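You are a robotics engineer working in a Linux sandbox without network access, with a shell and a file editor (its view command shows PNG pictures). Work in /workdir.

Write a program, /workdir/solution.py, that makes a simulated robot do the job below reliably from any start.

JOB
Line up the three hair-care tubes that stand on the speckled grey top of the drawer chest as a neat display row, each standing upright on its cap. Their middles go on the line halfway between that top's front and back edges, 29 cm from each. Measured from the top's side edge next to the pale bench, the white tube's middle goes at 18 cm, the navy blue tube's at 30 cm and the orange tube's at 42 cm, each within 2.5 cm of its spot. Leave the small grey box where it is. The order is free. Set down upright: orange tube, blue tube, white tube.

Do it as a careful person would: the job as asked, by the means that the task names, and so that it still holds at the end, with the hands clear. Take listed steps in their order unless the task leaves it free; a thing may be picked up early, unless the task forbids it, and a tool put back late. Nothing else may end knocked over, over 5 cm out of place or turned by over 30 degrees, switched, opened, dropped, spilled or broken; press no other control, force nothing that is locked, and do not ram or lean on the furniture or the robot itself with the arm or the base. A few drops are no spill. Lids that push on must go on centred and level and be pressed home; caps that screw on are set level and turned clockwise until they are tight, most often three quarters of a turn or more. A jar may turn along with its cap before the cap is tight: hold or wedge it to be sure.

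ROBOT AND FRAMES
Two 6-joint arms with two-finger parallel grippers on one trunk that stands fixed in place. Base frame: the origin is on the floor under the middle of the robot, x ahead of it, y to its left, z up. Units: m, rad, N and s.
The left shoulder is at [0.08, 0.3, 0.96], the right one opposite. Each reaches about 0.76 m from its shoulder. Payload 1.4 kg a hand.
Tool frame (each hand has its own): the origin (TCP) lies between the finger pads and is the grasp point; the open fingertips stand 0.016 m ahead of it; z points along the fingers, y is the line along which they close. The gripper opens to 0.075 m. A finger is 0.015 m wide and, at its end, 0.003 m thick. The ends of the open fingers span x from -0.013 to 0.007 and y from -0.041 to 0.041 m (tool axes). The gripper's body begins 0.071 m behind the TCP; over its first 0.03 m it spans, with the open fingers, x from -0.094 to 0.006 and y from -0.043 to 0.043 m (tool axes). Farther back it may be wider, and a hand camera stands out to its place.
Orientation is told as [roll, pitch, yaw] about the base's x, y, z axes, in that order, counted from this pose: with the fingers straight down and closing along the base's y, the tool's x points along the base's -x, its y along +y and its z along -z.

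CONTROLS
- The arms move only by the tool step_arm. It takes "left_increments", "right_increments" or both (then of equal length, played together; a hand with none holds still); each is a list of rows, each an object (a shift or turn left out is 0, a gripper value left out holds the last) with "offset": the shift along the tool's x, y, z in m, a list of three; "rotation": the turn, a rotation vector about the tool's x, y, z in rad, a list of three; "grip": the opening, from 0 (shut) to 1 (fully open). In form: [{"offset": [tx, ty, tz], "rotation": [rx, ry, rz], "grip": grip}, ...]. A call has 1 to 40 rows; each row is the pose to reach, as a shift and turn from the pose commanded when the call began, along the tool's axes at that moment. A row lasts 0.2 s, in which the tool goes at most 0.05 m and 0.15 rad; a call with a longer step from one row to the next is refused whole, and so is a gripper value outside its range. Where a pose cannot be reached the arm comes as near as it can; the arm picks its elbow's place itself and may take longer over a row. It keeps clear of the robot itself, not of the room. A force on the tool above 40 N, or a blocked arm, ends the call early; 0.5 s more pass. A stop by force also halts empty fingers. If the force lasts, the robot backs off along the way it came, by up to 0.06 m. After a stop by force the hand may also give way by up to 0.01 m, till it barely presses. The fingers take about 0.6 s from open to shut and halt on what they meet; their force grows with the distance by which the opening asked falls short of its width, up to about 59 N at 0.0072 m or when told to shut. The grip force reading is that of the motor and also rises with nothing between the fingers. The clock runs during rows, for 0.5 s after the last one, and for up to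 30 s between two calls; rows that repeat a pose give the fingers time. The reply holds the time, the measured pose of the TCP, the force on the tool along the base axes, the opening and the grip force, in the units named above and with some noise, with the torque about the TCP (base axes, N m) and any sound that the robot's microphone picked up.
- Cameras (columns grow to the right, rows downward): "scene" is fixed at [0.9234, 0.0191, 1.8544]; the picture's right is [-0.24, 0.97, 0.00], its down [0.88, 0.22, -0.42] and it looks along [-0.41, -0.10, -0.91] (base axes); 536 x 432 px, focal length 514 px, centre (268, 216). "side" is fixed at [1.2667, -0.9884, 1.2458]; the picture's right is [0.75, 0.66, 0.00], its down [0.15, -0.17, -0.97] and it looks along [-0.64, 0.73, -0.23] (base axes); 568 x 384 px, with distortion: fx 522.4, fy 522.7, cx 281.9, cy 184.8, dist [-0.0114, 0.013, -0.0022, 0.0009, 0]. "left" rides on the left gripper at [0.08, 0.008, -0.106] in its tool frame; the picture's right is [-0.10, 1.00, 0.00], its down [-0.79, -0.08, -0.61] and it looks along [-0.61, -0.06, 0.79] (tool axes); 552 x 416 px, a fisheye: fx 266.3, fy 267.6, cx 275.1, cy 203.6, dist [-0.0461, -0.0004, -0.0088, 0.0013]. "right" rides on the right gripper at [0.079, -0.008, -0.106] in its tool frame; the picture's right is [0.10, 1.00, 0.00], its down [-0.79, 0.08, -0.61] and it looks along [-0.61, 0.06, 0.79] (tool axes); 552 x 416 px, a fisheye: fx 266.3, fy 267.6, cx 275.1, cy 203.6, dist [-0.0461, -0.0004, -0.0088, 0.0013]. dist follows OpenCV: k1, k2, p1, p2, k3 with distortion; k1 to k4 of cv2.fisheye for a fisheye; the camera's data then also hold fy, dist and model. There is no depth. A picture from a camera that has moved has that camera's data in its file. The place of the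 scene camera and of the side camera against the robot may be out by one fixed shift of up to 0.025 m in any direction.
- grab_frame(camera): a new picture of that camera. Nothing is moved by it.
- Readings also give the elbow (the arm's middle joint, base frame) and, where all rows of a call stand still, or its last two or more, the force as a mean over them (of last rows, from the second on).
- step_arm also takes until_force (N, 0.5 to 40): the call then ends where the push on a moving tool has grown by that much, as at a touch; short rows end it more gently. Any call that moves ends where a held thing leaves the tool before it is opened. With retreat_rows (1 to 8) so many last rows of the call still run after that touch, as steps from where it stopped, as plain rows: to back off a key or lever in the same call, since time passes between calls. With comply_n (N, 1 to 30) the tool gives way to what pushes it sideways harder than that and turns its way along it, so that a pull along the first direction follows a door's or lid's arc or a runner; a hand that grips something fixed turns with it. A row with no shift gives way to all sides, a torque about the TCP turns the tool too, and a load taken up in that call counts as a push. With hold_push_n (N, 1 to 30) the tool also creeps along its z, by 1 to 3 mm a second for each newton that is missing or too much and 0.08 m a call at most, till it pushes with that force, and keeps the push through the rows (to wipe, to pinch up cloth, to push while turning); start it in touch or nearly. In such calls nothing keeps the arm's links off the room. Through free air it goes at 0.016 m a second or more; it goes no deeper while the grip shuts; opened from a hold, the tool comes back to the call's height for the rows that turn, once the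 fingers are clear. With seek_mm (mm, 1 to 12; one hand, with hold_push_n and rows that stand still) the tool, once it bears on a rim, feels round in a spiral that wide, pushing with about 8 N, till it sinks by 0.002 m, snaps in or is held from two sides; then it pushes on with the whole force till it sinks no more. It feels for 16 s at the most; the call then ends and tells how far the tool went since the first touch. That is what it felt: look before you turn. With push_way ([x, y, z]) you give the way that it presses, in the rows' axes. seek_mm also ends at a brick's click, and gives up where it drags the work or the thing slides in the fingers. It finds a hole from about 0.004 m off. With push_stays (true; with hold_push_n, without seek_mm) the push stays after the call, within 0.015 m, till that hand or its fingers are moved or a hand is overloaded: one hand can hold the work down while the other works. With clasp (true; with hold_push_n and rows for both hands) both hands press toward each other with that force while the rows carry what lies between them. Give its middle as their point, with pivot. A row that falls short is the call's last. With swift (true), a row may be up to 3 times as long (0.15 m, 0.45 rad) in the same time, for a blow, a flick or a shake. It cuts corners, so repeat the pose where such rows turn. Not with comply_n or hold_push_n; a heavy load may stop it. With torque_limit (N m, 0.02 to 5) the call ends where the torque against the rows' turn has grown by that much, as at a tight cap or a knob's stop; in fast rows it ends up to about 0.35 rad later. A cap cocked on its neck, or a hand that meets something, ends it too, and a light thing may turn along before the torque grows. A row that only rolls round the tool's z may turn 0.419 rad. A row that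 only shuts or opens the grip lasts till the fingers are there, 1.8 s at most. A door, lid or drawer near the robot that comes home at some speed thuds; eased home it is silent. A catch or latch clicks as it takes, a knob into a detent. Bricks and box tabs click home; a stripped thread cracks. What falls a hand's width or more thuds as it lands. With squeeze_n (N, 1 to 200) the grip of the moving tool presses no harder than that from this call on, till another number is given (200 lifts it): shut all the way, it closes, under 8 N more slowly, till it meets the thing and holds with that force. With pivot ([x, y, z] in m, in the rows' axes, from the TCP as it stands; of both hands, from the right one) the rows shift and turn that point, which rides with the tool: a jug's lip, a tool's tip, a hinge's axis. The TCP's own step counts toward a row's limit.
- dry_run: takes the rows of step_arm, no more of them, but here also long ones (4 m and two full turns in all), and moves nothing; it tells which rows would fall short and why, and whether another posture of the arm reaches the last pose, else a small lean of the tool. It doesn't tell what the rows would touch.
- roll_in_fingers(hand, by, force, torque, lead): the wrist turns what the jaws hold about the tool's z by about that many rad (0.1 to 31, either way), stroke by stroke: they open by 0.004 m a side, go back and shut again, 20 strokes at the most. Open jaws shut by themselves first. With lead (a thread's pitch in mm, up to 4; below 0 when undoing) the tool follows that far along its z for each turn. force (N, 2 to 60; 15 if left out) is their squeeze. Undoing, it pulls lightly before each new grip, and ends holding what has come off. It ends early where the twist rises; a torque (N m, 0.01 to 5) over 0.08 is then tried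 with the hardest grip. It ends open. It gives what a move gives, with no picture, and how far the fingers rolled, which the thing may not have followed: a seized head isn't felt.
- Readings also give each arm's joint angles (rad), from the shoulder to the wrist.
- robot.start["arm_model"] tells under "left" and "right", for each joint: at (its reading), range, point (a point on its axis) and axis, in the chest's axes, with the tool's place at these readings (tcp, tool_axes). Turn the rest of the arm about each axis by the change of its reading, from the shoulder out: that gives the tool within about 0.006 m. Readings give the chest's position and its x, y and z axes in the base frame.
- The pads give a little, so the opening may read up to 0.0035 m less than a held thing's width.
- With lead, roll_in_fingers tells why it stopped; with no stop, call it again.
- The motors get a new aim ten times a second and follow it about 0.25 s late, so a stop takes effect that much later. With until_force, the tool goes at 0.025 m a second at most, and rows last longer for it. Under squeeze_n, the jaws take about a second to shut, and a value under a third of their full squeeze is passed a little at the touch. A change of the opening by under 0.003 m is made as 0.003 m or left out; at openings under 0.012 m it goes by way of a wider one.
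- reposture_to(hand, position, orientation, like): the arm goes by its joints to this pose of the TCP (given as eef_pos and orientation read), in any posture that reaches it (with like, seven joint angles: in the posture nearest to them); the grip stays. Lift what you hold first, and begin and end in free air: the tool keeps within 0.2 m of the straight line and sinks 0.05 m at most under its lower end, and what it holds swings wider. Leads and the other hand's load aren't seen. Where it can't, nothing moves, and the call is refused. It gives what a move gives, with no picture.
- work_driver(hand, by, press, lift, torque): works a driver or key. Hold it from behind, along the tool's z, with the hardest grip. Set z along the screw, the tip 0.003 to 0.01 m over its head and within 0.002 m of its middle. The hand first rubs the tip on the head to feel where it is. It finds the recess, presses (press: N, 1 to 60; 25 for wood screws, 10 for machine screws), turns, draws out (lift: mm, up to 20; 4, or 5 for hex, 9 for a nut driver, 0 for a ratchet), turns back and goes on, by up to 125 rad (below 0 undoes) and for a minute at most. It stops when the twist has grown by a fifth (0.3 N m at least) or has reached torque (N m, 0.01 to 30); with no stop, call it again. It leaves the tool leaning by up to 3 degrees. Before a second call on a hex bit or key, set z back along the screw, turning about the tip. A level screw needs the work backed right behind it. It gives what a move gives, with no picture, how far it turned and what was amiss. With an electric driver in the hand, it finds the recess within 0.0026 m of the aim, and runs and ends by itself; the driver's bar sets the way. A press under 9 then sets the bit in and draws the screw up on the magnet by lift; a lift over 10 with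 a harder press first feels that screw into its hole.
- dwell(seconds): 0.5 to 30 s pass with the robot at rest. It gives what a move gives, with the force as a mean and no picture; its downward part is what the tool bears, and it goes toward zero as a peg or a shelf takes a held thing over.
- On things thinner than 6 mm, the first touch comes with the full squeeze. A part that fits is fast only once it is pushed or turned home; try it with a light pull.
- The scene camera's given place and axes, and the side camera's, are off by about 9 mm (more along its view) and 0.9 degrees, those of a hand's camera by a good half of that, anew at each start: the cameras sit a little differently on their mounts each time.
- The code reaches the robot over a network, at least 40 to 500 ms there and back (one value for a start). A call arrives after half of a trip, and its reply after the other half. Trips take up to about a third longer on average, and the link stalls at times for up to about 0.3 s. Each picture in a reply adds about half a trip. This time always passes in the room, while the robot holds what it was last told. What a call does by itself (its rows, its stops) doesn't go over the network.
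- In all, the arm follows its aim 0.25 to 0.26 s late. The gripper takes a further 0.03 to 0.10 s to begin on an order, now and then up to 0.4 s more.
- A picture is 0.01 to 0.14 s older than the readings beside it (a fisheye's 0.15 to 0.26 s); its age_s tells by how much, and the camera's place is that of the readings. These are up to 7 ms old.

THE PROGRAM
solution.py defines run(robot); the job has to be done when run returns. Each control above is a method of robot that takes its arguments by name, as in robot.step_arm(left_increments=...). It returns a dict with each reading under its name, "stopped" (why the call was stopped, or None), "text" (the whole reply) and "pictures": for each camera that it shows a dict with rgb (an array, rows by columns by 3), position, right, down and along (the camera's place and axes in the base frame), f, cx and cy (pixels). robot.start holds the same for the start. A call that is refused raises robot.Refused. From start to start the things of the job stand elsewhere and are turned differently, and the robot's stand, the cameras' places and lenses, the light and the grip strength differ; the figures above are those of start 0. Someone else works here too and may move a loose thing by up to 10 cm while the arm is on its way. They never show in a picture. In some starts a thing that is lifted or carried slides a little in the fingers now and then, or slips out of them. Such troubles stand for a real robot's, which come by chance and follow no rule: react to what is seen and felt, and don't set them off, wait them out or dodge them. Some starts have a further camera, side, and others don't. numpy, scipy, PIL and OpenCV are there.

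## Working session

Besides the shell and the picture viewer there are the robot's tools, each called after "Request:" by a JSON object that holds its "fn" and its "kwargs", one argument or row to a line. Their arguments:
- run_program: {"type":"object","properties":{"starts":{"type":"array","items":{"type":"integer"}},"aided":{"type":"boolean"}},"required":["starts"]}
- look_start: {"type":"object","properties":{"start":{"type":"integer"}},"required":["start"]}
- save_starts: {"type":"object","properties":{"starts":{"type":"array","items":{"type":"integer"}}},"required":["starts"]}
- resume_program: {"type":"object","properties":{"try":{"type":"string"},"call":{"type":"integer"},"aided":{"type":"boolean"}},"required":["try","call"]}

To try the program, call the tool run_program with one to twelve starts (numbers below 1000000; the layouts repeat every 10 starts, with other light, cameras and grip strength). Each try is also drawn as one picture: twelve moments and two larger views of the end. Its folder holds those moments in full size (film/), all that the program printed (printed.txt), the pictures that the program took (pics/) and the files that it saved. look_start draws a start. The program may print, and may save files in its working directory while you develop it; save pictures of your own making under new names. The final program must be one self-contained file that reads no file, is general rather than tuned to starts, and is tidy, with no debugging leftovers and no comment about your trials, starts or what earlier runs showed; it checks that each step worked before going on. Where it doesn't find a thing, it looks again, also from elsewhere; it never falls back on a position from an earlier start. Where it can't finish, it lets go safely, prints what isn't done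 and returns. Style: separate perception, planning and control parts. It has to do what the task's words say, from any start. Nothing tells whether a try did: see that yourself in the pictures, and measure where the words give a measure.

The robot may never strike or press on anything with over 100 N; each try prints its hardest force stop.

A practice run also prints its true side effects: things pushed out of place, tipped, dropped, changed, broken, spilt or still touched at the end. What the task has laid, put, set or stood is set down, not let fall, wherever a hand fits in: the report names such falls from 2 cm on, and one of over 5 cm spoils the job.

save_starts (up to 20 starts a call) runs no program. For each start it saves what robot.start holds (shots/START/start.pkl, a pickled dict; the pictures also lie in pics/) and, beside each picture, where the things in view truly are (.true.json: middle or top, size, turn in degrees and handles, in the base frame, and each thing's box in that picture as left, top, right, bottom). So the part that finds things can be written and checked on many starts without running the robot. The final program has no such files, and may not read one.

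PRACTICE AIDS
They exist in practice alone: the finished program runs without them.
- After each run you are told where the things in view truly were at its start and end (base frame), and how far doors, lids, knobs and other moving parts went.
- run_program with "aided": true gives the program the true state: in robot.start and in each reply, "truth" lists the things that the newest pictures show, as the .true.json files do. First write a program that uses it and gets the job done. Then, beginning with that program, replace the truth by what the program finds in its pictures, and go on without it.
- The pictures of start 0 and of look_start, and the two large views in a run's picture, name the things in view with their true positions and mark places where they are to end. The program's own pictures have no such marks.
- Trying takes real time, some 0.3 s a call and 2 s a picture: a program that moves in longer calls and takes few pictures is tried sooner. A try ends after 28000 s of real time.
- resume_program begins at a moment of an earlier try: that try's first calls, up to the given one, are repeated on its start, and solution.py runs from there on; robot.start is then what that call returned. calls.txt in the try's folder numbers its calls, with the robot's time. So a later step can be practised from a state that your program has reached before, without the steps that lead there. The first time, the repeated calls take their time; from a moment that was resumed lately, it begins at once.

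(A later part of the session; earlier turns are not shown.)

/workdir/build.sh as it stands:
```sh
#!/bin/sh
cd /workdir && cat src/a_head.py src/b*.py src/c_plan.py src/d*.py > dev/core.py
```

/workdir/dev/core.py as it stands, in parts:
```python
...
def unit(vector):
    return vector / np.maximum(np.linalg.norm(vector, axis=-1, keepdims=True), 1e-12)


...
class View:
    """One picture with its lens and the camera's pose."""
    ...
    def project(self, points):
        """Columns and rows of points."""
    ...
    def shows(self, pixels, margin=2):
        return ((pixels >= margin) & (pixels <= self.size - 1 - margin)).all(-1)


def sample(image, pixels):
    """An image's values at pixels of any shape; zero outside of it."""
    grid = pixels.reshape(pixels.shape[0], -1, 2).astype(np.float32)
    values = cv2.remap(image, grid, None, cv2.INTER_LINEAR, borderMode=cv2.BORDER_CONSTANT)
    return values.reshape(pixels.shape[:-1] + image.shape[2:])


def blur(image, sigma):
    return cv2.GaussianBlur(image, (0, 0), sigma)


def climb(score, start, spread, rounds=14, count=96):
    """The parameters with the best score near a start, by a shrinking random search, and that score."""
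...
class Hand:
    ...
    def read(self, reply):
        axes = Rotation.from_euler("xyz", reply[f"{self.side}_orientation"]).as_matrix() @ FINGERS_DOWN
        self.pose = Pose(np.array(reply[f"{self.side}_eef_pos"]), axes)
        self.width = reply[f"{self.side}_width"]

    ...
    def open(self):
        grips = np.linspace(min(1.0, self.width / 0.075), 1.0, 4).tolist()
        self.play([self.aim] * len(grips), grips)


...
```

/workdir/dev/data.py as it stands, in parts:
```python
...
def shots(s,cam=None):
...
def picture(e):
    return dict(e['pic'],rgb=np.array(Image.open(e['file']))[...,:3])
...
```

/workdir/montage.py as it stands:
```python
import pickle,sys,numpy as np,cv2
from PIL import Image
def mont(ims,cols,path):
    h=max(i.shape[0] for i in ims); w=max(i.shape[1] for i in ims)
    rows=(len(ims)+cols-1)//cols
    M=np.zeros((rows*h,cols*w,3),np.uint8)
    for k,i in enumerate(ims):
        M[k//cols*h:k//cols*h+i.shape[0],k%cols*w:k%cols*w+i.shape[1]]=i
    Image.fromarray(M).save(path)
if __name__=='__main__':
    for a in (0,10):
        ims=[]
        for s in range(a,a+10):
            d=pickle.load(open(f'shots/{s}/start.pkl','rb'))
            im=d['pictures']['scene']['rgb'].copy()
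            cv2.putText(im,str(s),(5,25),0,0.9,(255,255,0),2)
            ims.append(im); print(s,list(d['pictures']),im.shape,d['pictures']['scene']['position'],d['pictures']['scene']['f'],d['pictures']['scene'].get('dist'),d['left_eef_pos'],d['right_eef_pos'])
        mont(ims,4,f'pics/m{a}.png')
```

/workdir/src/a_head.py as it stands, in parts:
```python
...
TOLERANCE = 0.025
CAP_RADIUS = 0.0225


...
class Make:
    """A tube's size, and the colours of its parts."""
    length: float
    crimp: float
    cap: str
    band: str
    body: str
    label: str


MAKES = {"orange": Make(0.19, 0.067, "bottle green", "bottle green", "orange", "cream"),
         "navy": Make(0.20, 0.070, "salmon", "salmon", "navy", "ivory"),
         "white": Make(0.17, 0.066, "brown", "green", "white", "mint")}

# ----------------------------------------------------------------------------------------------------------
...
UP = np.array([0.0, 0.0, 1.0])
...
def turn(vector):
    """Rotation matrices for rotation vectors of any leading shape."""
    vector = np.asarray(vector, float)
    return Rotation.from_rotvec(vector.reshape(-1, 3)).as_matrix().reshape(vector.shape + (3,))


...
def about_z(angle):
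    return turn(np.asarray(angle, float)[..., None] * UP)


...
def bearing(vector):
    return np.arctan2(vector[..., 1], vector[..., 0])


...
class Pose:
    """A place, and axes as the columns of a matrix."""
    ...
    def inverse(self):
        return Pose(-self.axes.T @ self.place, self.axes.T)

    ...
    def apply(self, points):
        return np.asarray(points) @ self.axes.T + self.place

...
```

View /workdir/pics/a.png

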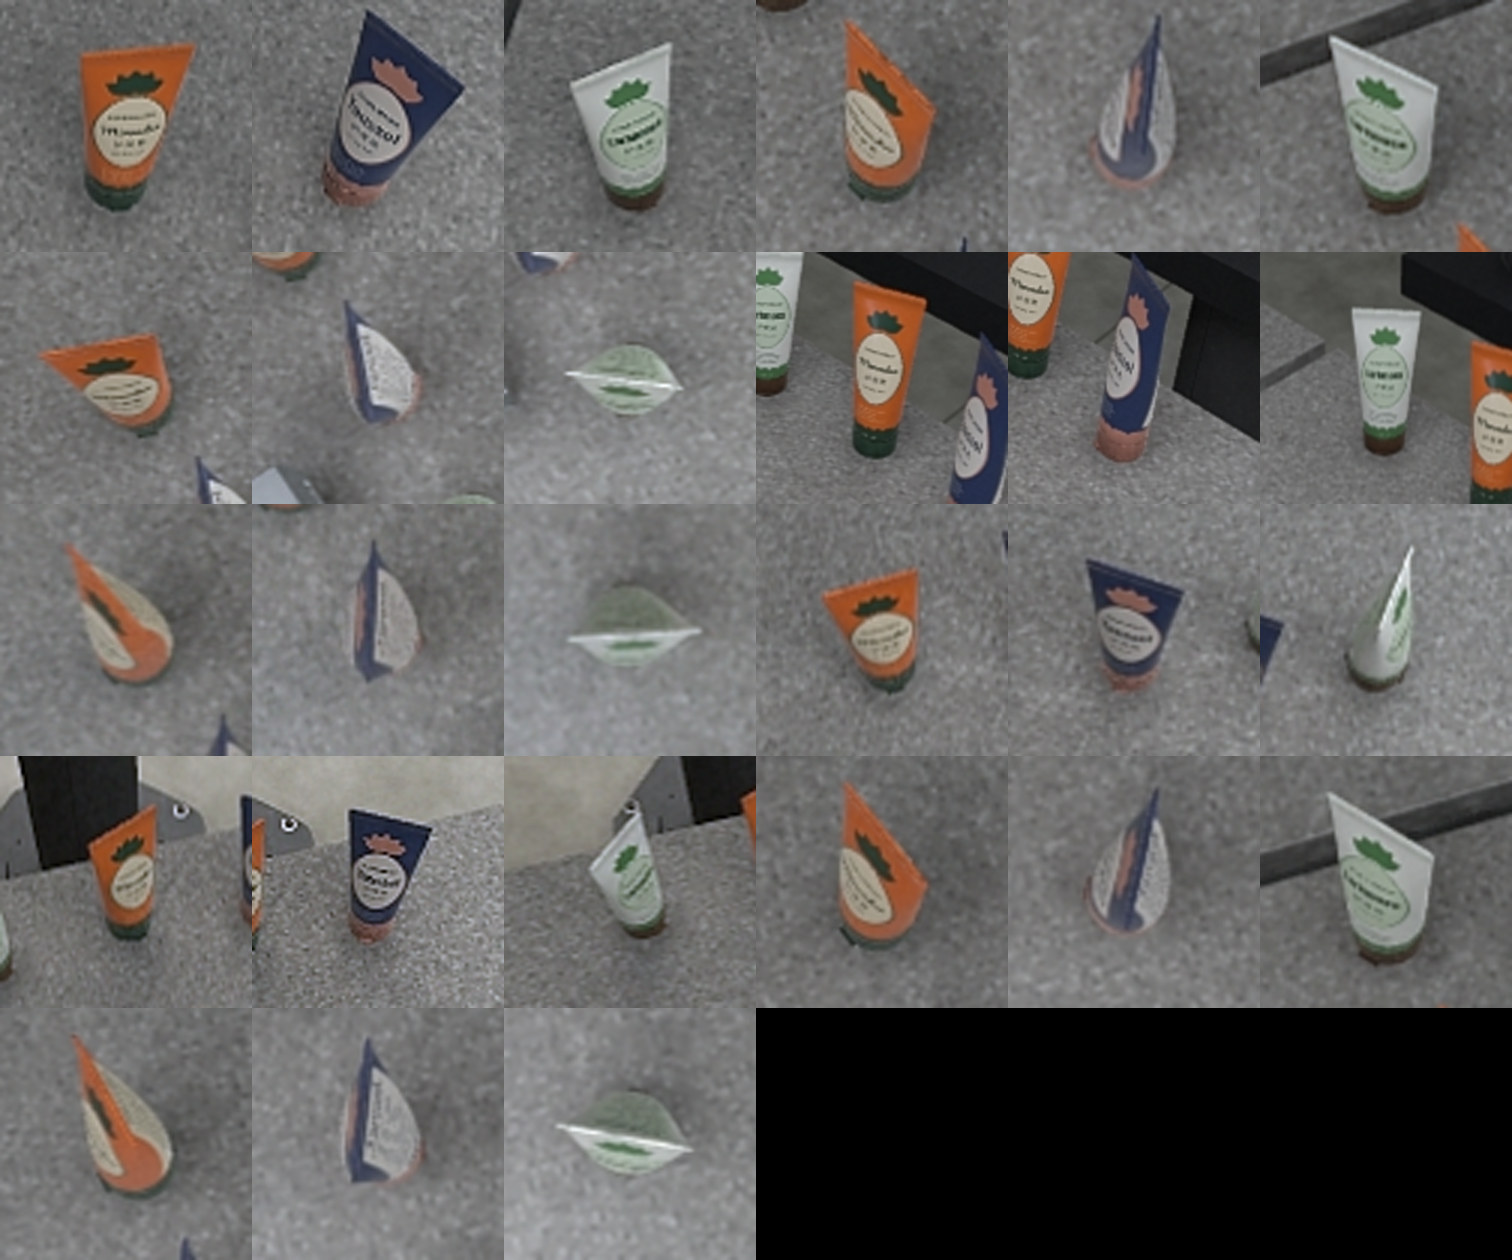

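```bash
cd /workdir && cat > src/b3_tube.py <<'E'


def top_colour(view, top, smooth):
    """The top's own colour at each pixel: a robust fit of a constant, or of a smooth quadratic."""
    def terms(pixels):
        u, v = np.moveaxis(pixels / view.size - 0.5, -1, 0)
        return np.stack([np.ones_like(u)] + ([u, v, u * u, u * v, v * v] if smooth else []), -1)

    pixels = view.project(top.apply(np.mgrid[-0.27:0.27:40j, -0.28:0.28:40j, :1].reshape(3, -1).T))
    pixels = pixels[view.shows(pixels)]
    colours = np.log(sample(blur(view.rgb, 1.5), pixels) + 1)
    fitted = np.median(colours, 0)
    for scale in 0.25, 0.15, 0.08, 0.08:
        weight = 1 / (1 + ((colours - fitted)**2).sum(-1, keepdims=True) / (3 * scale**2))
        factors = np.linalg.lstsq(weight * terms(pixels), weight * colours, rcond=None)[0]
        fitted = terms(pixels) @ factors
    everywhere = np.mgrid[:view.size[0], :view.size[1]].T
    return np.exp(np.clip(terms(everywhere) @ factors, fitted.min(0), fitted.max(0)))


def tint(colour, softness, light_weight):
    """Colours relative to the top's as two bounded hue coordinates and a bounded brightness."""
    red, green, blue = np.moveaxis(colour, -1, 0)
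    total = red + green + blue + 0.3
    hue = np.stack([(red - green) / 1.414, (2 * blue - red - green) / 2.449], -1) / total[..., None]
    hue /= np.sqrt((hue**2).sum(-1, keepdims=True) + softness**2)
    return np.concatenate([hue, light_weight * np.tanh(np.log(total / 3.3) / 0.35)[..., None]], -1).astype(np.float32)


class Skin:
    """A tube's surface as small patches: their middles, their areas as outward vectors, and their colours."""

    def __init__(self, make, rows, columns):
        lower = np.linspace(0, BAND_HEIGHT, 2 * max(1, rows // 6) + 1)
        heights = np.r_[lower, np.linspace(BAND_HEIGHT, make.length, rows + 1)[1:]][:, None]
        angles = np.linspace(0, 2 * np.pi, columns + 1)
        wide, thick = make.section(heights)
        corners = np.stack(np.broadcast_arrays(wide * np.cos(angles), thick * np.sin(angles), heights), -1)
        rising, falling = corners[1:, 1:] - corners[:-1, :-1], corners[1:, :-1] - corners[:-1, 1:]
        self.areas = (np.cross(rising, falling) / 2).reshape(-1, 3)
        self.points = ((corners[1:, 1:] + corners[:-1, :-1] + corners[1:, :-1] + corners[:-1, 1:]) / 4).reshape(-1, 3)
        self.colours = self.paint(make)

    def paint(self, make):
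        x, y, z = self.points.T
        across, along = np.abs(x) / make.section(z)[0], z / make.length
        parts = [(z < BAND_HEIGHT / 2, make.cap), (z < BAND_HEIGHT, make.band),
                 ((y < 0) & (np.hypot(across / 0.80, (along - 0.52) / 0.20) < 1), make.label),
                 ((y < 0) & (np.hypot(across / 0.45, (along - 0.80) / 0.06) < 1), make.band),
                 ((y > 0) & (across < 0.82) & (along > 0.24) & (along < 0.91), make.label)]
        return np.select([where[:, None] for where, _ in parts], [np.array(COLOURS[name]) for _, name in parts],
                         np.array(COLOURS[make.body]))


class Matcher:
    """Rates poses of a tube by how much of a picture's colours its skin explains."""

    def __init__(self, view, grey, softness, light_weight):
        self.view, self.style = view, (softness, light_weight)
        self.tints = tint(blur(view.rgb, 0.6) / grey, *self.style)
        self.blurred = {}

    def compare(self, skin, places, axes, sigma=0.0):
        """Sums over the visible patches of expected times seen, expected squared, and seen squared."""
        if sigma not in self.blurred:
            self.blurred[sigma] = blur(self.tints, sigma) if sigma else self.tints
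        camera = ((self.view.pose.place - places)[:, None] @ axes)[:, 0]
        facing = np.maximum(camera @ skin.areas.T - (skin.points * skin.areas).sum(-1), 0)
        square = (camera**2).sum(-1)[:, None] - 2 * camera @ skin.points.T + (skin.points**2).sum(-1)
        weight = facing / (square * np.sqrt(square)) * self.view.focal.prod()
        seen = sample(self.blurred[sigma], self.view.project(places[:, None] + skin.points @ np.swapaxes(axes, 1, 2)))
        expected = tint(skin.colours, *self.style)
        return (weight * (seen * expected).sum(-1)).sum(-1), weight @ (expected**2).sum(-1), (weight * (seen**2).sum(-1)).sum(-1)

    def score(self, skin, places, axes, sigma=0.0):
        shared, expected, _ = self.compare(skin, places, axes, sigma)
        return shared / np.sqrt(expected + 1e-9)

    def likeness(self, skin, pose):
        """Near 1 where the tube is seen at this pose, near 0 where it is not."""
        shared, expected, seen = self.compare(skin, pose.place[None], pose.axes[None])
        return float(shared[0] / np.sqrt(expected[0] * max(seen[0], 0.4 * expected[0]) + 1e-9))


SKINS = {name: Skin(make, 24, 28) for name, make in MAKES.items()}
ROUGH_SKINS = {name: Skin(make, 7, 8) for name, make in MAKES.items()}
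POSTURES = (Pose(np.zeros(3), np.eye(3)),
            Pose(np.array([-0.09, 0, CAP_RADIUS]), turn([0, np.pi / 2 + 0.04, 0]) @ about_z(np.pi / 2)),
            Pose(np.array([-0.09, 0, CAP_RADIUS]), turn([0, np.pi / 2 + 0.04, 0]) @ about_z(-np.pi / 2)))


def resting(posture, level, spots):
    """Places and axes of a tube that stands or lies at spots (x, y, yaw)."""
    spin = about_z(spots[:, 2])
    return spots * [1, 1, 0] + level * UP + spin @ posture.place, spin @ posture.axes


def refine_resting(matcher, name, posture, level, spot, reach):
    for sigma, spread in (2.0, [reach, reach, 30 * reach]), (0.0, [0.002, 0.002, 0.08]):
        spot, score = climb(lambda spots: matcher.score(SKINS[name], *resting(posture, level, spots), sigma),
                            spot, spread, rounds=5, count=40)
    places, axes = resting(posture, level, spot[None])
    return score, Pose(places[0], axes[0])


def search_top(matcher, name, top):
    """The best match of a tube anywhere on the top, standing or lying, as its score and pose."""
    level, found = top.place[2], []
    grid = top.apply(np.mgrid[-0.29:0.29:0.016, -0.30:0.30:0.016, :1].reshape(3, -1).T)
    for posture, turns in zip(POSTURES, (4, 16, 16)):
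        spots = np.vstack([np.c_[grid[:, :2], np.full(len(grid), yaw)] for yaw in np.arange(turns) * 2 * np.pi / turns])
        scores = matcher.score(ROUGH_SKINS[name], *resting(posture, level, spots), 3.0)
        spot = spots[scores.argmax()]
        near = np.mgrid[-0.012:0.013:0.006, -0.012:0.013:0.006, :2 * np.pi:np.pi / 12].reshape(3, -1).T + spot
        spot = near[matcher.score(SKINS[name], *resting(posture, level, near), 2.0).argmax()]
        found.append(refine_resting(matcher, name, posture, level, spot, 0.005))
    search_top.debug = [round(f[0], 1) for f in found]
    return max(found, key=lambda match: match[0])
E
python3 - <<'E'
p='src/a_head.py'; s=open(p).read()
s=s.replace("CAP_RADIUS = 0.0225\n","""CAP_RADIUS, BAND_HEIGHT = 0.0225, 0.040

# Red, green and blue, each relative to the grey of the top.
COLOURS = {"orange": (1.50, 0.70, 0.30), "navy": (0.38, 0.42, 0.68), "white": (1.38, 1.42, 1.38),
           "bottle green": (0.25, 0.44, 0.32), "salmon": (1.25, 0.76, 0.68), "brown": (0.48, 0.32, 0.24),
           "green": (0.48, 0.90, 0.48), "cream": (1.40, 1.30, 1.10), "ivory": (1.30, 1.27, 1.24), "mint": (1.10, 1.32, 1.10)}
""")
s=s.replace("""    label: str
""","""    label: str

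    def section(self, height):
        \"\"\"Half the width along the crimp and half the thickness, at heights above the cap's end.\"\"\"
        part = np.clip((height - 0.022) / (self.length - 0.030), 0, 1)
        return CAP_RADIUS + part * (self.crimp / 2 - CAP_RADIUS), 0.001 + (CAP_RADIUS - 0.001) * (1 - part**2.3)
""")
open(p,'w').write(s)
E
./build.sh; cat > dev/t_scene.py <<'E'
from data import *
import cv2,time
tops={s:S.Pose(*v) for s,v in pickle.load(open('dev/tops.pkl','rb')).items()}
for s in range(20):
  E=shots(s,('scene',)); top=tops[s]
  for e in E[0],E[-1]:
    v=S.View(picture(e)); t=time.time(); M=S.Matcher(v,S.top_colour(v,top,True),.05,.5); o=''
    for n,tt in e['tubes'].items():
        sc,p=S.search_top(M,n,top); loc=top.inverse()@p; err=(loc.place-(tt.place-e['top']))*1e3
        dy=np.degrees(S.bearing((tt.axes.T@loc.axes)[:,0]))
        o+=f' | {n[0]} {err[0]:4.0f}{err[1]:4.0f} y{dy:5.0f} t{np.degrees(p.tilt):3.0f} q{M.likeness(S.SKINS[n],p):.2f} {S.search_top.debug[0]/max(S.search_top.debug[1:]):.2f}'
    print(f'{s:2d} {time.time()-t:.1f}',o)
E
python3 dev/t_scene.py
```

```text
 0 4.6  | o   -2  -1 y   -2 t  0 q0.89 1.30 | n   -3   1 y    3 t  0 q0.89 1.61 | w   -2  -2 y   -2 t  0 q0.88 1.36
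 0 4.9  | o   -1  -2 y    2 t  0 q0.87 1.40 | n   -2   0 y    3 t  0 q0.89 1.81 | w    0   1 y -177 t  0 q0.77 1.20
 1 4.5  | o   -5  -0 y    3 t  0 q0.84 1.27 | n  -45-180 y  101 t 92 q0.33 0.77 | w   -4  -2 y    2 t  0 q0.85 1.56
 1 5.0  | o   -2   1 y   -2 t  0 q0.88 1.52 | n  -11-133 y -120 t 92 q0.32 0.76 | w   -2   1 y  179 t  0 q0.74 1.21
 2 4.6  | o   -1   1 y   -3 t  0 q0.88 1.35 | n   -1   3 y   -0 t  0 q0.87 1.58 | w   -2  -1 y   -3 t  0 q0.87 1.29
 2 4.7  | o   -0  -1 y    2 t  0 q0.87 1.42 | n   -1   1 y    1 t  0 q0.88 1.58 | w    1   2 y -179 t  0 q0.69 1.01
 3 4.2  | o    1   2 y -177 t  0 q0.83 1.21 | n  -21-133 y   34 t 92 q0.47 0.53 | w   -1  -0 y  180 t  0 q0.82 1.20
 3 4.2  | o    1   1 y -176 t  0 q0.84 1.48 | n   -8-137 y  -88 t 92 q0.35 0.64 | w    1   0 y   -1 t  0 q0.86 1.13
 4 4.4  | o    1  -1 y -176 t  0 q0.85 1.29 | n  -27-139 y   26 t 92 q0.43 0.64 | w    0  -2 y  177 t  0 q0.82 1.24
 4 4.4  | o    2  -0 y  179 t  0 q0.83 1.64 | n   -7-110 y  -50 t 92 q0.40 0.79 | w   -0  -2 y    0 t  0 q0.79 1.21
 5 4.9  | o   -2  -2 y   -4 t  0 q0.86 1.23 | n   -4  -0 y    2 t  0 q0.86 1.53 | w   -1  -1 y -178 t  0 q0.82 1.20
 5 4.6  | o   -0  -2 y    0 t  0 q0.84 1.47 | n   -2  -1 y   -0 t  0 q0.86 1.50 | w   -1  -0 y -178 t  0 q0.70 1.19
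 6 4.8  | o   -3  -4 y    7 t  0 q0.89 1.49 | n   -5  -4 y    1 t  0 q0.91 2.48 | w   -4  -4 y    1 t  0 q0.88 1.55
 6 4.6  | o   -1  -5 y   -2 t  0 q0.90 1.44 | n   -3  -9 y   -1 t  0 q0.62 1.02 | w   -2  -5 y   -2 t  0 q0.88 1.26
 7 4.6  | o    1   1 y  176 t  0 q0.85 1.27 | n   -3   3 y   -2 t  0 q0.85 1.54 | w   -1   1 y -179 t  0 q0.78 1.07
 7 4.6  | o    0   2 y -173 t  0 q0.84 1.42 | n   -3   2 y    2 t  0 q0.85 1.48 | w  -24-265 y  -76 t 92 q0.35 0.92
 8 4.7  | o   -0   0 y -175 t  0 q0.83 1.28 | n  -41-174 y  103 t 92 q0.36 0.63 | w   -2  -2 y    0 t  0 q0.80 1.40
 8 4.5  | o    0   1 y  178 t  0 q0.82 1.54 | n  -11-124 y -130 t 92 q0.34 0.62 | w   12-238 y  -61 t 92 q0.28 0.88
 9 4.7  | o    1  -1 y  175 t  0 q0.85 1.20 | n   -5   1 y    2 t  0 q0.85 1.51 | w   -1  -1 y  179 t  0 q0.83 1.14
 9 4.5  | o   -2  -1 y   -2 t  0 q0.83 1.35 | n   -5   0 y    3 t  0 q0.84 1.53 | w   -2   2 y   67 t  0 q0.54 1.05
10 4.8  | o   -1   2 y -175 t  0 q0.85 1.30 | n  -30-150 y   17 t 92 q0.43 0.61 | w   -2  -1 y    2 t  0 q0.87 1.59
10 4.9  | o    0   2 y   -0 t  0 q0.86 1.57 | n   -0-105 y  -53 t 92 q0.42 0.78 | w   -0   3 y -179 t  0 q0.71 1.13
11 4.7  | o    1   1 y -175 t  0 q0.85 1.39 | n   -3   0 y    3 t  0 q0.86 1.54 | w   -0  -1 y  178 t  0 q0.81 1.26
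11 4.6  | o    2  -0 y  178 t  0 q0.84 1.53 | n  -15-126 y   58 t 92 q0.43 0.66 | w    0   1 y -179 t  0 q0.77 1.36
12 4.6  | o   -3  -0 y   -3 t  0 q0.87 1.30 | n   -4   2 y   -1 t  0 q0.87 1.55 | w   -3  -1 y   -3 t  0 q0.85 1.32
12 4.5  | o   -2  -1 y    4 t  0 q0.86 1.34 | n   -4   1 y    1 t  0 q0.88 1.62 | w  -59-236 y   54 t 92 q0.37 0.99
13 4.5  | o   -1   1 y   -2 t  0 q0.87 1.20 | n   -3   2 y    2 t  0 q0.88 1.51 | w   -1  -0 y  179 t  0 q0.80 1.32
13 4.8  | o    2   1 y  173 t  0 q0.85 1.36 | n   -2   1 y    2 t  0 q0.87 1.49 | w    1   2 y -178 t  0 q0.76 1.43
14 4.6  | o    1  -0 y    1 t  0 q0.88 1.41 | n   -0   1 y    3 t  0 q0.88 1.62 | w   -1  -2 y   -1 t  0 q0.86 1.42
14 4.5  | o    1  -0 y    2 t  0 q0.87 1.41 | n    1  -1 y    1 t  0 q0.83 1.63 | w    3   1 y -179 t  0 q0.77 1.19
15 5.2  | o   -2   1 y   -4 t  0 q0.85 1.15 | n   -3   3 y    2 t  0 q0.85 1.42 | w   -1   1 y -176 t  0 q0.81 1.31
15 5.9  | o    1   2 y -175 t  0 q0.84 1.37 | n   -3   2 y    2 t  0 q0.84 1.38 | w    0   2 y -177 t  0 q0.66 1.07
16 7.4  | o   -3   1 y   -8 t  0 q0.85 1.16 | n   -4   3 y   -1 t  0 q0.85 1.33 | w   -2  -0 y  179 t  0 q0.80 1.15
16 8.5  | o    1   0 y  174 t  0 q0.83 1.36 | n   -2   4 y   -1 t  0 q0.75 1.34 | w  -37-228 y    1 t 92 q0.36 0.85
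17 8.4  | o   -1   1 y   -2 t  0 q0.86 1.30 | n   -2   3 y   -2 t  0 q0.84 1.49 | w   -2   0 y   -1 t  0 q0.86 1.24
17 7.5  | o   -1   2 y    4 t  0 q0.85 1.34 | n   -2   3 y    1 t  0 q0.83 1.58 | w   -1   2 y   -1 t  0 q0.67 1.01
18 9.6  | o    0   0 y -176 t  0 q0.84 1.35 | n  -12-141 y -169 t 92 q0.42 0.75 | w   -1  -2 y    1 t  0 q0.86 1.60
18 10.0  | o    1   1 y    1 t  0 q0.86 1.63 | n   -7-129 y -135 t 92 q0.37 0.67 | w    1   1 y -179 t  0 q0.63 1.02
19 8.4  | o   -0   1 y    1 t  0 q0.88 1.35 | n   -1   2 y    3 t  0 q0.87 1.64 | w   -2  -1 y   -1 t  0 q0.88 1.35
19 6.8  | o   -0   1 y    3 t  0 q0.87 1.34 | n   -1   1 y    3 t  0 q0.87 1.58 | w    1   2 y   -3 t  0 q0.85 1.35
```

```bash
cd /workdir && cat > dev/unwrap.py <<'E'
from data import *
import cv2,time
tops={s:S.Pose(*v) for s,v in pickle.load(open('dev/tops.pkl','rb')).items()}
SK={n:S.Skin(m,90,120) for n,m in S.MAKES.items()}; acc={n:[0,0] for n in SK}
for s in range(20):
  E=shots(s,('scene',)); top=tops[s]
  for e in E[0],E[-1]:
    v=S.View(picture(e)); grey=S.top_colour(v,top,True); M=S.Matcher(v,grey,.05,.5)
    for n,tt in e['tubes'].items():
        g=top@S.Pose(tt.place-e['top'],tt.axes); yaw=S.bearing(g.axes[:,0])
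        xy,_=S.climb(lambda q:M.score(S.SKINS[n],*S.resting(S.POSTURES[0],top.place[2],np.c_[q,np.full(len(q),yaw)])),g.place[:2],[.003,.003],5,40)
        p=S.Pose(np.r_[xy,top.place[2]],S.about_z(yaw)); sk=SK[n]
        w=np.maximum((S.unit(sk.areas@p.axes.T)*S.unit(v.pose.place-p.place)).sum(-1),0)**2
        acc[n][0]=acc[n][0]+w[:,None]*S.sample((v.rgb/grey).astype(np.float32),v.project(p.apply(sk.points))); acc[n][1]=acc[n][1]+w
ims=[];ims2=[]
for n,sk in SK.items():
    c=acc[n][0]/(acc[n][1][:,None]+1e-6)
    for a,l in (c,ims),(sk.colours,ims2): l.append(cv2.resize(np.clip(a.reshape(-1,120,3)[::-1]*140,0,255).astype(np.uint8),(480,420)))
    for u in np.unique(sk.colours,axis=0):
        m=(sk.colours==u).all(1)&(acc[n][1]>.3); print(n,u,np.median(c[m],0).round(2))
mont(ims+ims2,3,'pics/a.png')
E
python3 dev/unwrap.py
```

```text
orange [0.25 0.44 0.32] [0.52 0.53 0.46]
orange [1.4 1.3 1.1] [1.35 1.27 1.13]
orange [1.5 0.7 0.3] [1.27 0.74 0.5 ]
navy [0.38 0.42 0.68] [0.47 0.5  0.64]
navy [1.25 0.76 0.68] [0.87 0.74 0.71]
navy [1.3  1.27 1.24] [1.15 1.14 1.14]
white [0.48 0.32 0.24] [0.51 0.45 0.4 ]
white [0.48 0.9  0.48] [0.65 0.79 0.63]
white [1.1  1.32 1.1 ] [0.9  0.94 0.88]
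white [1.38 1.42 1.38] [1.28 1.32 1.3 ]
```

View /workdir/pics/a.png

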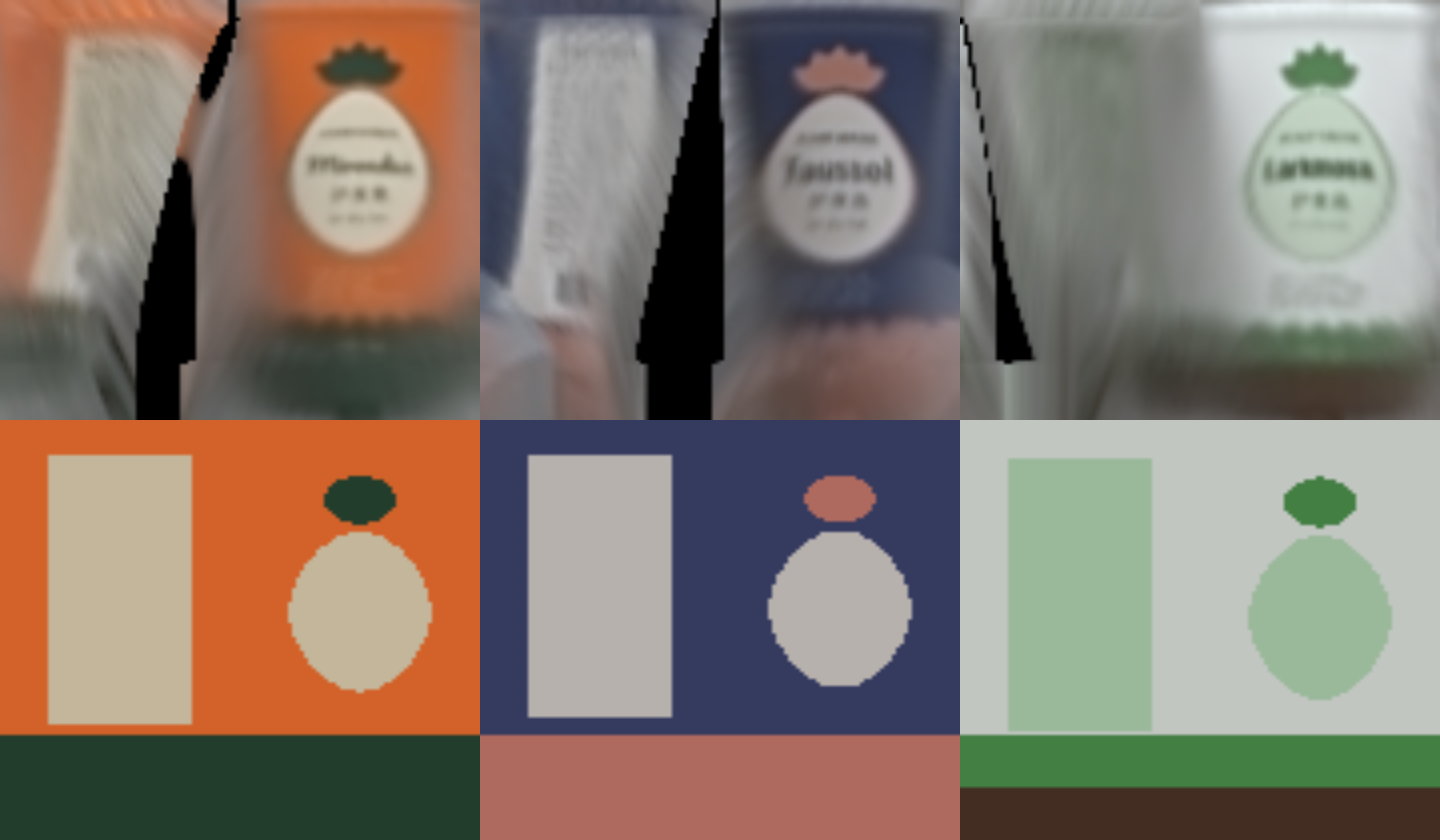

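```bash
cd /workdir && python3 - <<'E'
p='src/a_head.py'; s=open(p).read()
i=s.index('COLOURS = {'); j=s.index('\n\n',i)
s=s[:i]+'''COLOURS = {"orange": (1.42, 0.72, 0.36), "navy": (0.40, 0.45, 0.66), "white": (1.32, 1.37, 1.34),
           "bottle green": (0.30, 0.46, 0.36), "salmon": (1.12, 0.74, 0.68), "brown": (0.48, 0.35, 0.28),
           "green": (0.54, 0.88, 0.54), "cream": (1.36, 1.28, 1.11), "ivory": (1.20, 1.18, 1.17),
           "mint": (1.12, 1.26, 1.10)}'''+s[j:]
open(p,'w').write(s)
p='src/b3_tube.py'; s=open(p).read()
i=s.index("        across, along = np.abs(x)"); j=s.index("        return np.select")
s=s[:i]+'''        along = (z - BAND_HEIGHT) / (make.length - BAND_HEIGHT)
        parts = [(z < BAND_HEIGHT / 2, make.cap), (z < BAND_HEIGHT, make.band),
                 ((y < 0) & (np.hypot(x / 0.022, (along - 0.45) / 0.275) < 1), make.label),
                 ((y < 0) & (np.hypot(x / 0.016, (along - 0.795) / 0.07) < 1), make.band),
                 ((y > 0) & (np.abs(x) < 0.0205) & (along > 0.02) & (along < 0.91), make.label)]
'''+s[j:]
i=s.index("    def score(self, skin"); j=s.index("SKINS = ")
s=s[:i]+'''    def rate(self, skin, places, axes, sigma=0.0):
        """The strength of each match, and its likeness: near 1 where the tube is seen, near 0 where it is not."""
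        shared, expected, seen = self.compare(skin, places, axes, sigma)
        strength = shared / np.sqrt(expected + 1e-9)
        return strength, strength / np.sqrt(np.maximum(seen, 0.4 * expected) + 1e-9)

    def score(self, skin, places, axes, sigma=0.0):
        strength, likeness = self.rate(skin, places, axes, sigma)
        return strength * np.abs(likeness)**POWER

    def likeness(self, skin, pose):
        return float(self.rate(skin, pose.place[None], pose.axes[None])[1][0])


POWER = 2
'''+s[j:]
open(p,'w').write(s)
E
./build.sh; cat > dev/t_scene.py <<'E'
from data import *
import cv2,time
tops={s:S.Pose(*v) for s,v in pickle.load(open('dev/tops.pkl','rb')).items()}
R=[]
for s in map(int,sys.argv[1:]):
  E=shots(s,('scene',)); top=tops[s]
  for e in E[0],E[-1]:
    v=S.View(picture(e)); t=time.time(); M=S.Matcher(v,S.top_colour(v,top,True),.05,.5); o=''; bad=False
    for n,tt in e['tubes'].items():
        sc,p=S.search_top(M,n,top); loc=top.inverse()@p; err=(loc.place-(tt.place-e['top']))*1e3
        dy=np.degrees(S.bearing((tt.axes.T@loc.axes)[:,0])); q=M.likeness(S.SKINS[n],p); ra=S.search_top.debug[0]/max(S.search_top.debug[1:])
        R.append((*err[:2],q,ra,abs(dy)>90))
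        if np.hypot(*err[:2])>5.5 or q<.7 or ra<1.3 or abs((dy+90)%180-90)>10: print(f'{s:2d} {e["n"]} {n[0]} {err[0]:4.0f}{err[1]:4.0f} y{dy:5.0f} t{np.degrees(p.tilt):3.0f} q{q:.2f} {ra:.2f}')
R=np.array(R); print(np.median(R,0),R.mean(0))
E
export OMP_NUM_THREADS=1; python3 dev/t_scene.py `seq 0 9` > /tmp/a.txt & python3 dev/t_scene.py `seq 10 19`; wait; cat /tmp/a.txt
```

```text
10 92 n   -2-104 y  -53 t 92 q0.45 0.39
11 96 n  -15-128 y   60 t 92 q0.45 0.46
16 101 w   -2   3 y    1 t  0 q0.70 2.70
18 7 n  -11-140 y -169 t 92 q0.43 0.57
18 96 n   -9-128 y   44 t 92 q0.44 0.48
18 96 w    1   2 y  180 t  0 q0.68 4.12
[0.049 0.921 0.872 3.246 0.   ] [-0.505 -7.468  0.826  3.788  0.183]
 1 5 n  -28-161 y  174 t 92 q0.40 0.65
 1 94 n  -13-133 y   57 t 92 q0.43 0.48
 3 5 n  -20-131 y -145 t 92 q0.52 0.24
 3 95 n   -2-120 y  -81 t 92 q0.48 0.33
 4 5 n  -24-138 y -153 t 92 q0.53 0.24
 4 91 n   -6-106 y  -51 t 92 q0.45 0.43
 6 98 n    1  -3 y   -5 t  0 q0.63 1.47
 7 121 w    0   3 y -175 t  0 q0.61 2.20
 8 5 n  -18-140 y -168 t 92 q0.41 0.39
 8 96 n    6-100 y  -62 t 92 q0.43 0.35
 8 96 w   -1  -0 y   -1 t  0 q0.61 3.00
[-0.304 -0.539  0.866  3.06   0.   ] [ -2.026 -17.377   0.799   3.421   0.283]
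```

```bash
cd /workdir && ls . src dev && cat src/a_head.py src/b1_camera.py
```

```text
.:
build.sh
dev
montage.py
pics
runs
shots
solution.py
src
start0

dev:
__pycache__
aid.py
cam.py
core.py
data.py
dbgplan.py
events.py
kin.py
plotplan.py
t_scene.py
t_top.py
tops.pkl
truthlay.py
unwrap.py

src:
a_head.py
b1_camera.py
b2_top.py
b3_tube.py
c_plan.py
d_control.py
"""Line up the three hair-care tubes on the drawer chest's top.

Perception fits models of the top and of the tubes to the pictures, planning picks the order, the hand and
a clear way for each move, and control carries the moves out and checks them.
"""
import itertools
from dataclasses import dataclass, replace

import cv2
import numpy as np
from scipy.spatial.transform import Rotation

# ----------------------------------------------------------------------------------------------------------
# The job and its things (m, rad, N)
# ----------------------------------------------------------------------------------------------------------

TOP_HEIGHT, TOP_DEPTH, TOP_WIDTH = 0.87, 0.58, 0.60
SPOT_FROM_BENCH_EDGE = {"orange": 0.42, "navy": 0.30, "white": 0.18}
TOLERANCE = 0.025
CAP_RADIUS, BAND_HEIGHT = 0.0225, 0.040

# Red, green and blue, each relative to the grey of the top.
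COLOURS = {"orange": (1.42, 0.72, 0.36), "navy": (0.40, 0.45, 0.66), "white": (1.32, 1.37, 1.34),
           "bottle green": (0.30, 0.46, 0.36), "salmon": (1.12, 0.74, 0.68), "brown": (0.48, 0.35, 0.28),
           "green": (0.54, 0.88, 0.54), "cream": (1.36, 1.28, 1.11), "ivory": (1.20, 1.18, 1.17),
           "mint": (1.12, 1.26, 1.10)}


@dataclass(frozen=True)
class Make:
    """A tube's size, and the colours of its parts."""
    length: float
    crimp: float
    cap: str
    band: str
    body: str
    label: str

    def section(self, height):
        """Half the width along the crimp and half the thickness, at heights above the cap's end."""
        part = np.clip((height - 0.022) / (self.length - 0.030), 0, 1)
        return CAP_RADIUS + part * (self.crimp / 2 - CAP_RADIUS), 0.001 + (CAP_RADIUS - 0.001) * (1 - part**2.3)


MAKES = {"orange": Make(0.19, 0.067, "bottle green", "bottle green", "orange", "cream"),
         "navy": Make(0.20, 0.070, "salmon", "salmon", "navy", "ivory"),
         "white": Make(0.17, 0.066, "brown", "green", "white", "mint")}

# ----------------------------------------------------------------------------------------------------------
# Geometry
# ----------------------------------------------------------------------------------------------------------

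UP = np.array([0.0, 0.0, 1.0])
FINGERS_DOWN = np.diag([-1.0, 1.0, -1.0])


def turn(vector):
    """Rotation matrices for rotation vectors of any leading shape."""
    vector = np.asarray(vector, float)
    return Rotation.from_rotvec(vector.reshape(-1, 3)).as_matrix().reshape(vector.shape + (3,))


def turn_vector(matrix):
    return Rotation.from_matrix(matrix).as_rotvec()


def about_z(angle):
    return turn(np.asarray(angle, float)[..., None] * UP)


def direction(heading):
    heading = np.asarray(heading, float)
    return np.stack([np.cos(heading), np.sin(heading), np.zeros_like(heading)], -1)


def unit(vector):
    return vector / np.maximum(np.linalg.norm(vector, axis=-1, keepdims=True), 1e-12)


def bearing(vector):
    return np.arctan2(vector[..., 1], vector[..., 0])


def swing(start, end):
    """The shortest turn from one unit vector to another, as a rotation vector."""
    axis = np.cross(start, end)
    return unit(axis) * np.arctan2(np.linalg.norm(axis), start @ end)


def flat_distance(a, b):
    return float(np.hypot(a[0] - b[0], a[1] - b[1]))


@dataclass(frozen=True)
class Pose:
    """A place, and axes as the columns of a matrix."""
    place: np.ndarray
    axes: np.ndarray

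    def __matmul__(self, other):
        return Pose(self.place + self.axes @ other.place, self.axes @ other.axes)

    def inverse(self):
        return Pose(-self.axes.T @ self.place, self.axes.T)

    def shifted(self, shift):
        return Pose(self.place + shift, self.axes)

    def apply(self, points):
        return np.asarray(points) @ self.axes.T + self.place

    def toward(self, other, part):
        return Pose(self.place + part * (other.place - self.place),
                    turn(part * turn_vector(other.axes @ self.axes.T)) @ self.axes)

    @property
    def tilt(self):
        return float(np.arccos(np.clip(self.axes[2, 2], -1, 1)))


def is_standing(tube):
    """A tube's pose has its origin under the cap, z along the tube and x along the crimp."""
    return tube.tilt < 0.35


@dataclass(frozen=True)
class Layout:
    """The top (y toward the pale bench), the tubes by name, and other things as posts (x, y, radius, top)."""
    top: Pose
    tubes: dict
    clutter: np.ndarray

    def spot(self, name):
        return self.top.apply([0.0, TOP_WIDTH / 2 - SPOT_FROM_BENCH_EDGE[name], 0.0])

    def miss(self, name):
        """How far a tube is from its spot; infinite unless it is seen standing."""
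        tube = self.tubes.get(name)
        return flat_distance(tube.place, self.spot(name)) if tube and is_standing(tube) else np.inf

    def inset(self, points):
        """How far points lie inside the top's edges."""
        local = np.abs(self.top.inverse().apply(points))
        return np.minimum(TOP_DEPTH / 2 - local[..., 0], TOP_WIDTH / 2 - local[..., 1])

    def with_tube(self, name, tube):
        return replace(self, tubes={**self.tubes, name: tube})

    def shifted(self, shift):
        return Layout(self.top.shifted(shift), {name: tube.shifted(shift) for name, tube in self.tubes.items()},
                      self.clutter + [shift[0], shift[1], 0.0, shift[2]])


# ----------------------------------------------------------------------------------------------------------
# Perception
# ----------------------------------------------------------------------------------------------------------


class View:
    """One picture with its lens and the camera's pose."""

    def __init__(self, picture):
        self.rgb = picture["rgb"].astype(np.float32)
        self.pose = Pose(np.array(picture["position"]), Rotation.from_matrix(
            np.array([picture["right"], picture["down"], picture["along"]]).T).as_matrix())
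        self.focal = np.array([picture["f"], picture.get("fy", picture["f"])])
        self.centre = np.array([picture["cx"], picture["cy"]]) - 0.5
        self.fisheye = picture.get("model") == "fisheye"
        self.dist = np.array(picture.get("dist", np.zeros(5)))
        self.size = np.array(self.rgb.shape[1::-1])

    def project(self, points):
        """Columns and rows of points."""
        local = (points - self.pose.place) @ self.pose.axes
        flat, depth = local[..., :2], local[..., 2]
        if self.fisheye:
            radius = np.maximum(np.hypot(flat[..., 0], flat[..., 1]), 1e-9)
            angle = np.arctan2(radius, depth)
            scale = angle * np.polyval(np.r_[self.dist[::-1], 1.0], angle**2) / radius
        else:
            scale = 1 / np.maximum(depth, 1e-3)
            square = np.minimum((flat**2).sum(-1) * scale**2, 2.0)
            scale = scale * np.polyval(np.r_[self.dist[[4, 1, 0]], 1.0], square)
        return flat * scale[..., None] * self.focal + self.centre

    def shows(self, pixels, margin=2):
        return ((pixels >= margin) & (pixels <= self.size - 1 - margin)).all(-1)


def sample(image, pixels):
    """An image's values at pixels of any shape; zero outside of it."""
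    grid = pixels.reshape(pixels.shape[0], -1, 2).astype(np.float32)
    values = cv2.remap(image, grid, None, cv2.INTER_LINEAR, borderMode=cv2.BORDER_CONSTANT)
    return values.reshape(pixels.shape[:-1] + image.shape[2:])


def blur(image, sigma):
    return cv2.GaussianBlur(image, (0, 0), sigma)


def climb(score, start, spread, rounds=14, count=96):
    """The parameters with the best score near a start, by a shrinking random search, and that score."""
    random = np.random.default_rng(0)
    spread = np.asarray(spread, float)
    mean, cover = np.zeros(len(spread)), np.eye(len(spread))
    for _ in range(rounds):
        tries = mean + random.standard_normal((count, len(spread))) @ np.linalg.cholesky(cover).T
        tries[0] = mean
        best = tries[np.argsort(-score(start + tries * spread))[:count // 8]]
        cover = 0.25 * cover + 0.75 * (best - mean).T @ (best - mean) / len(best)
        mean = best.mean(0)
    found = start + mean * spread
    return found, float(score(found[None])[0])
```

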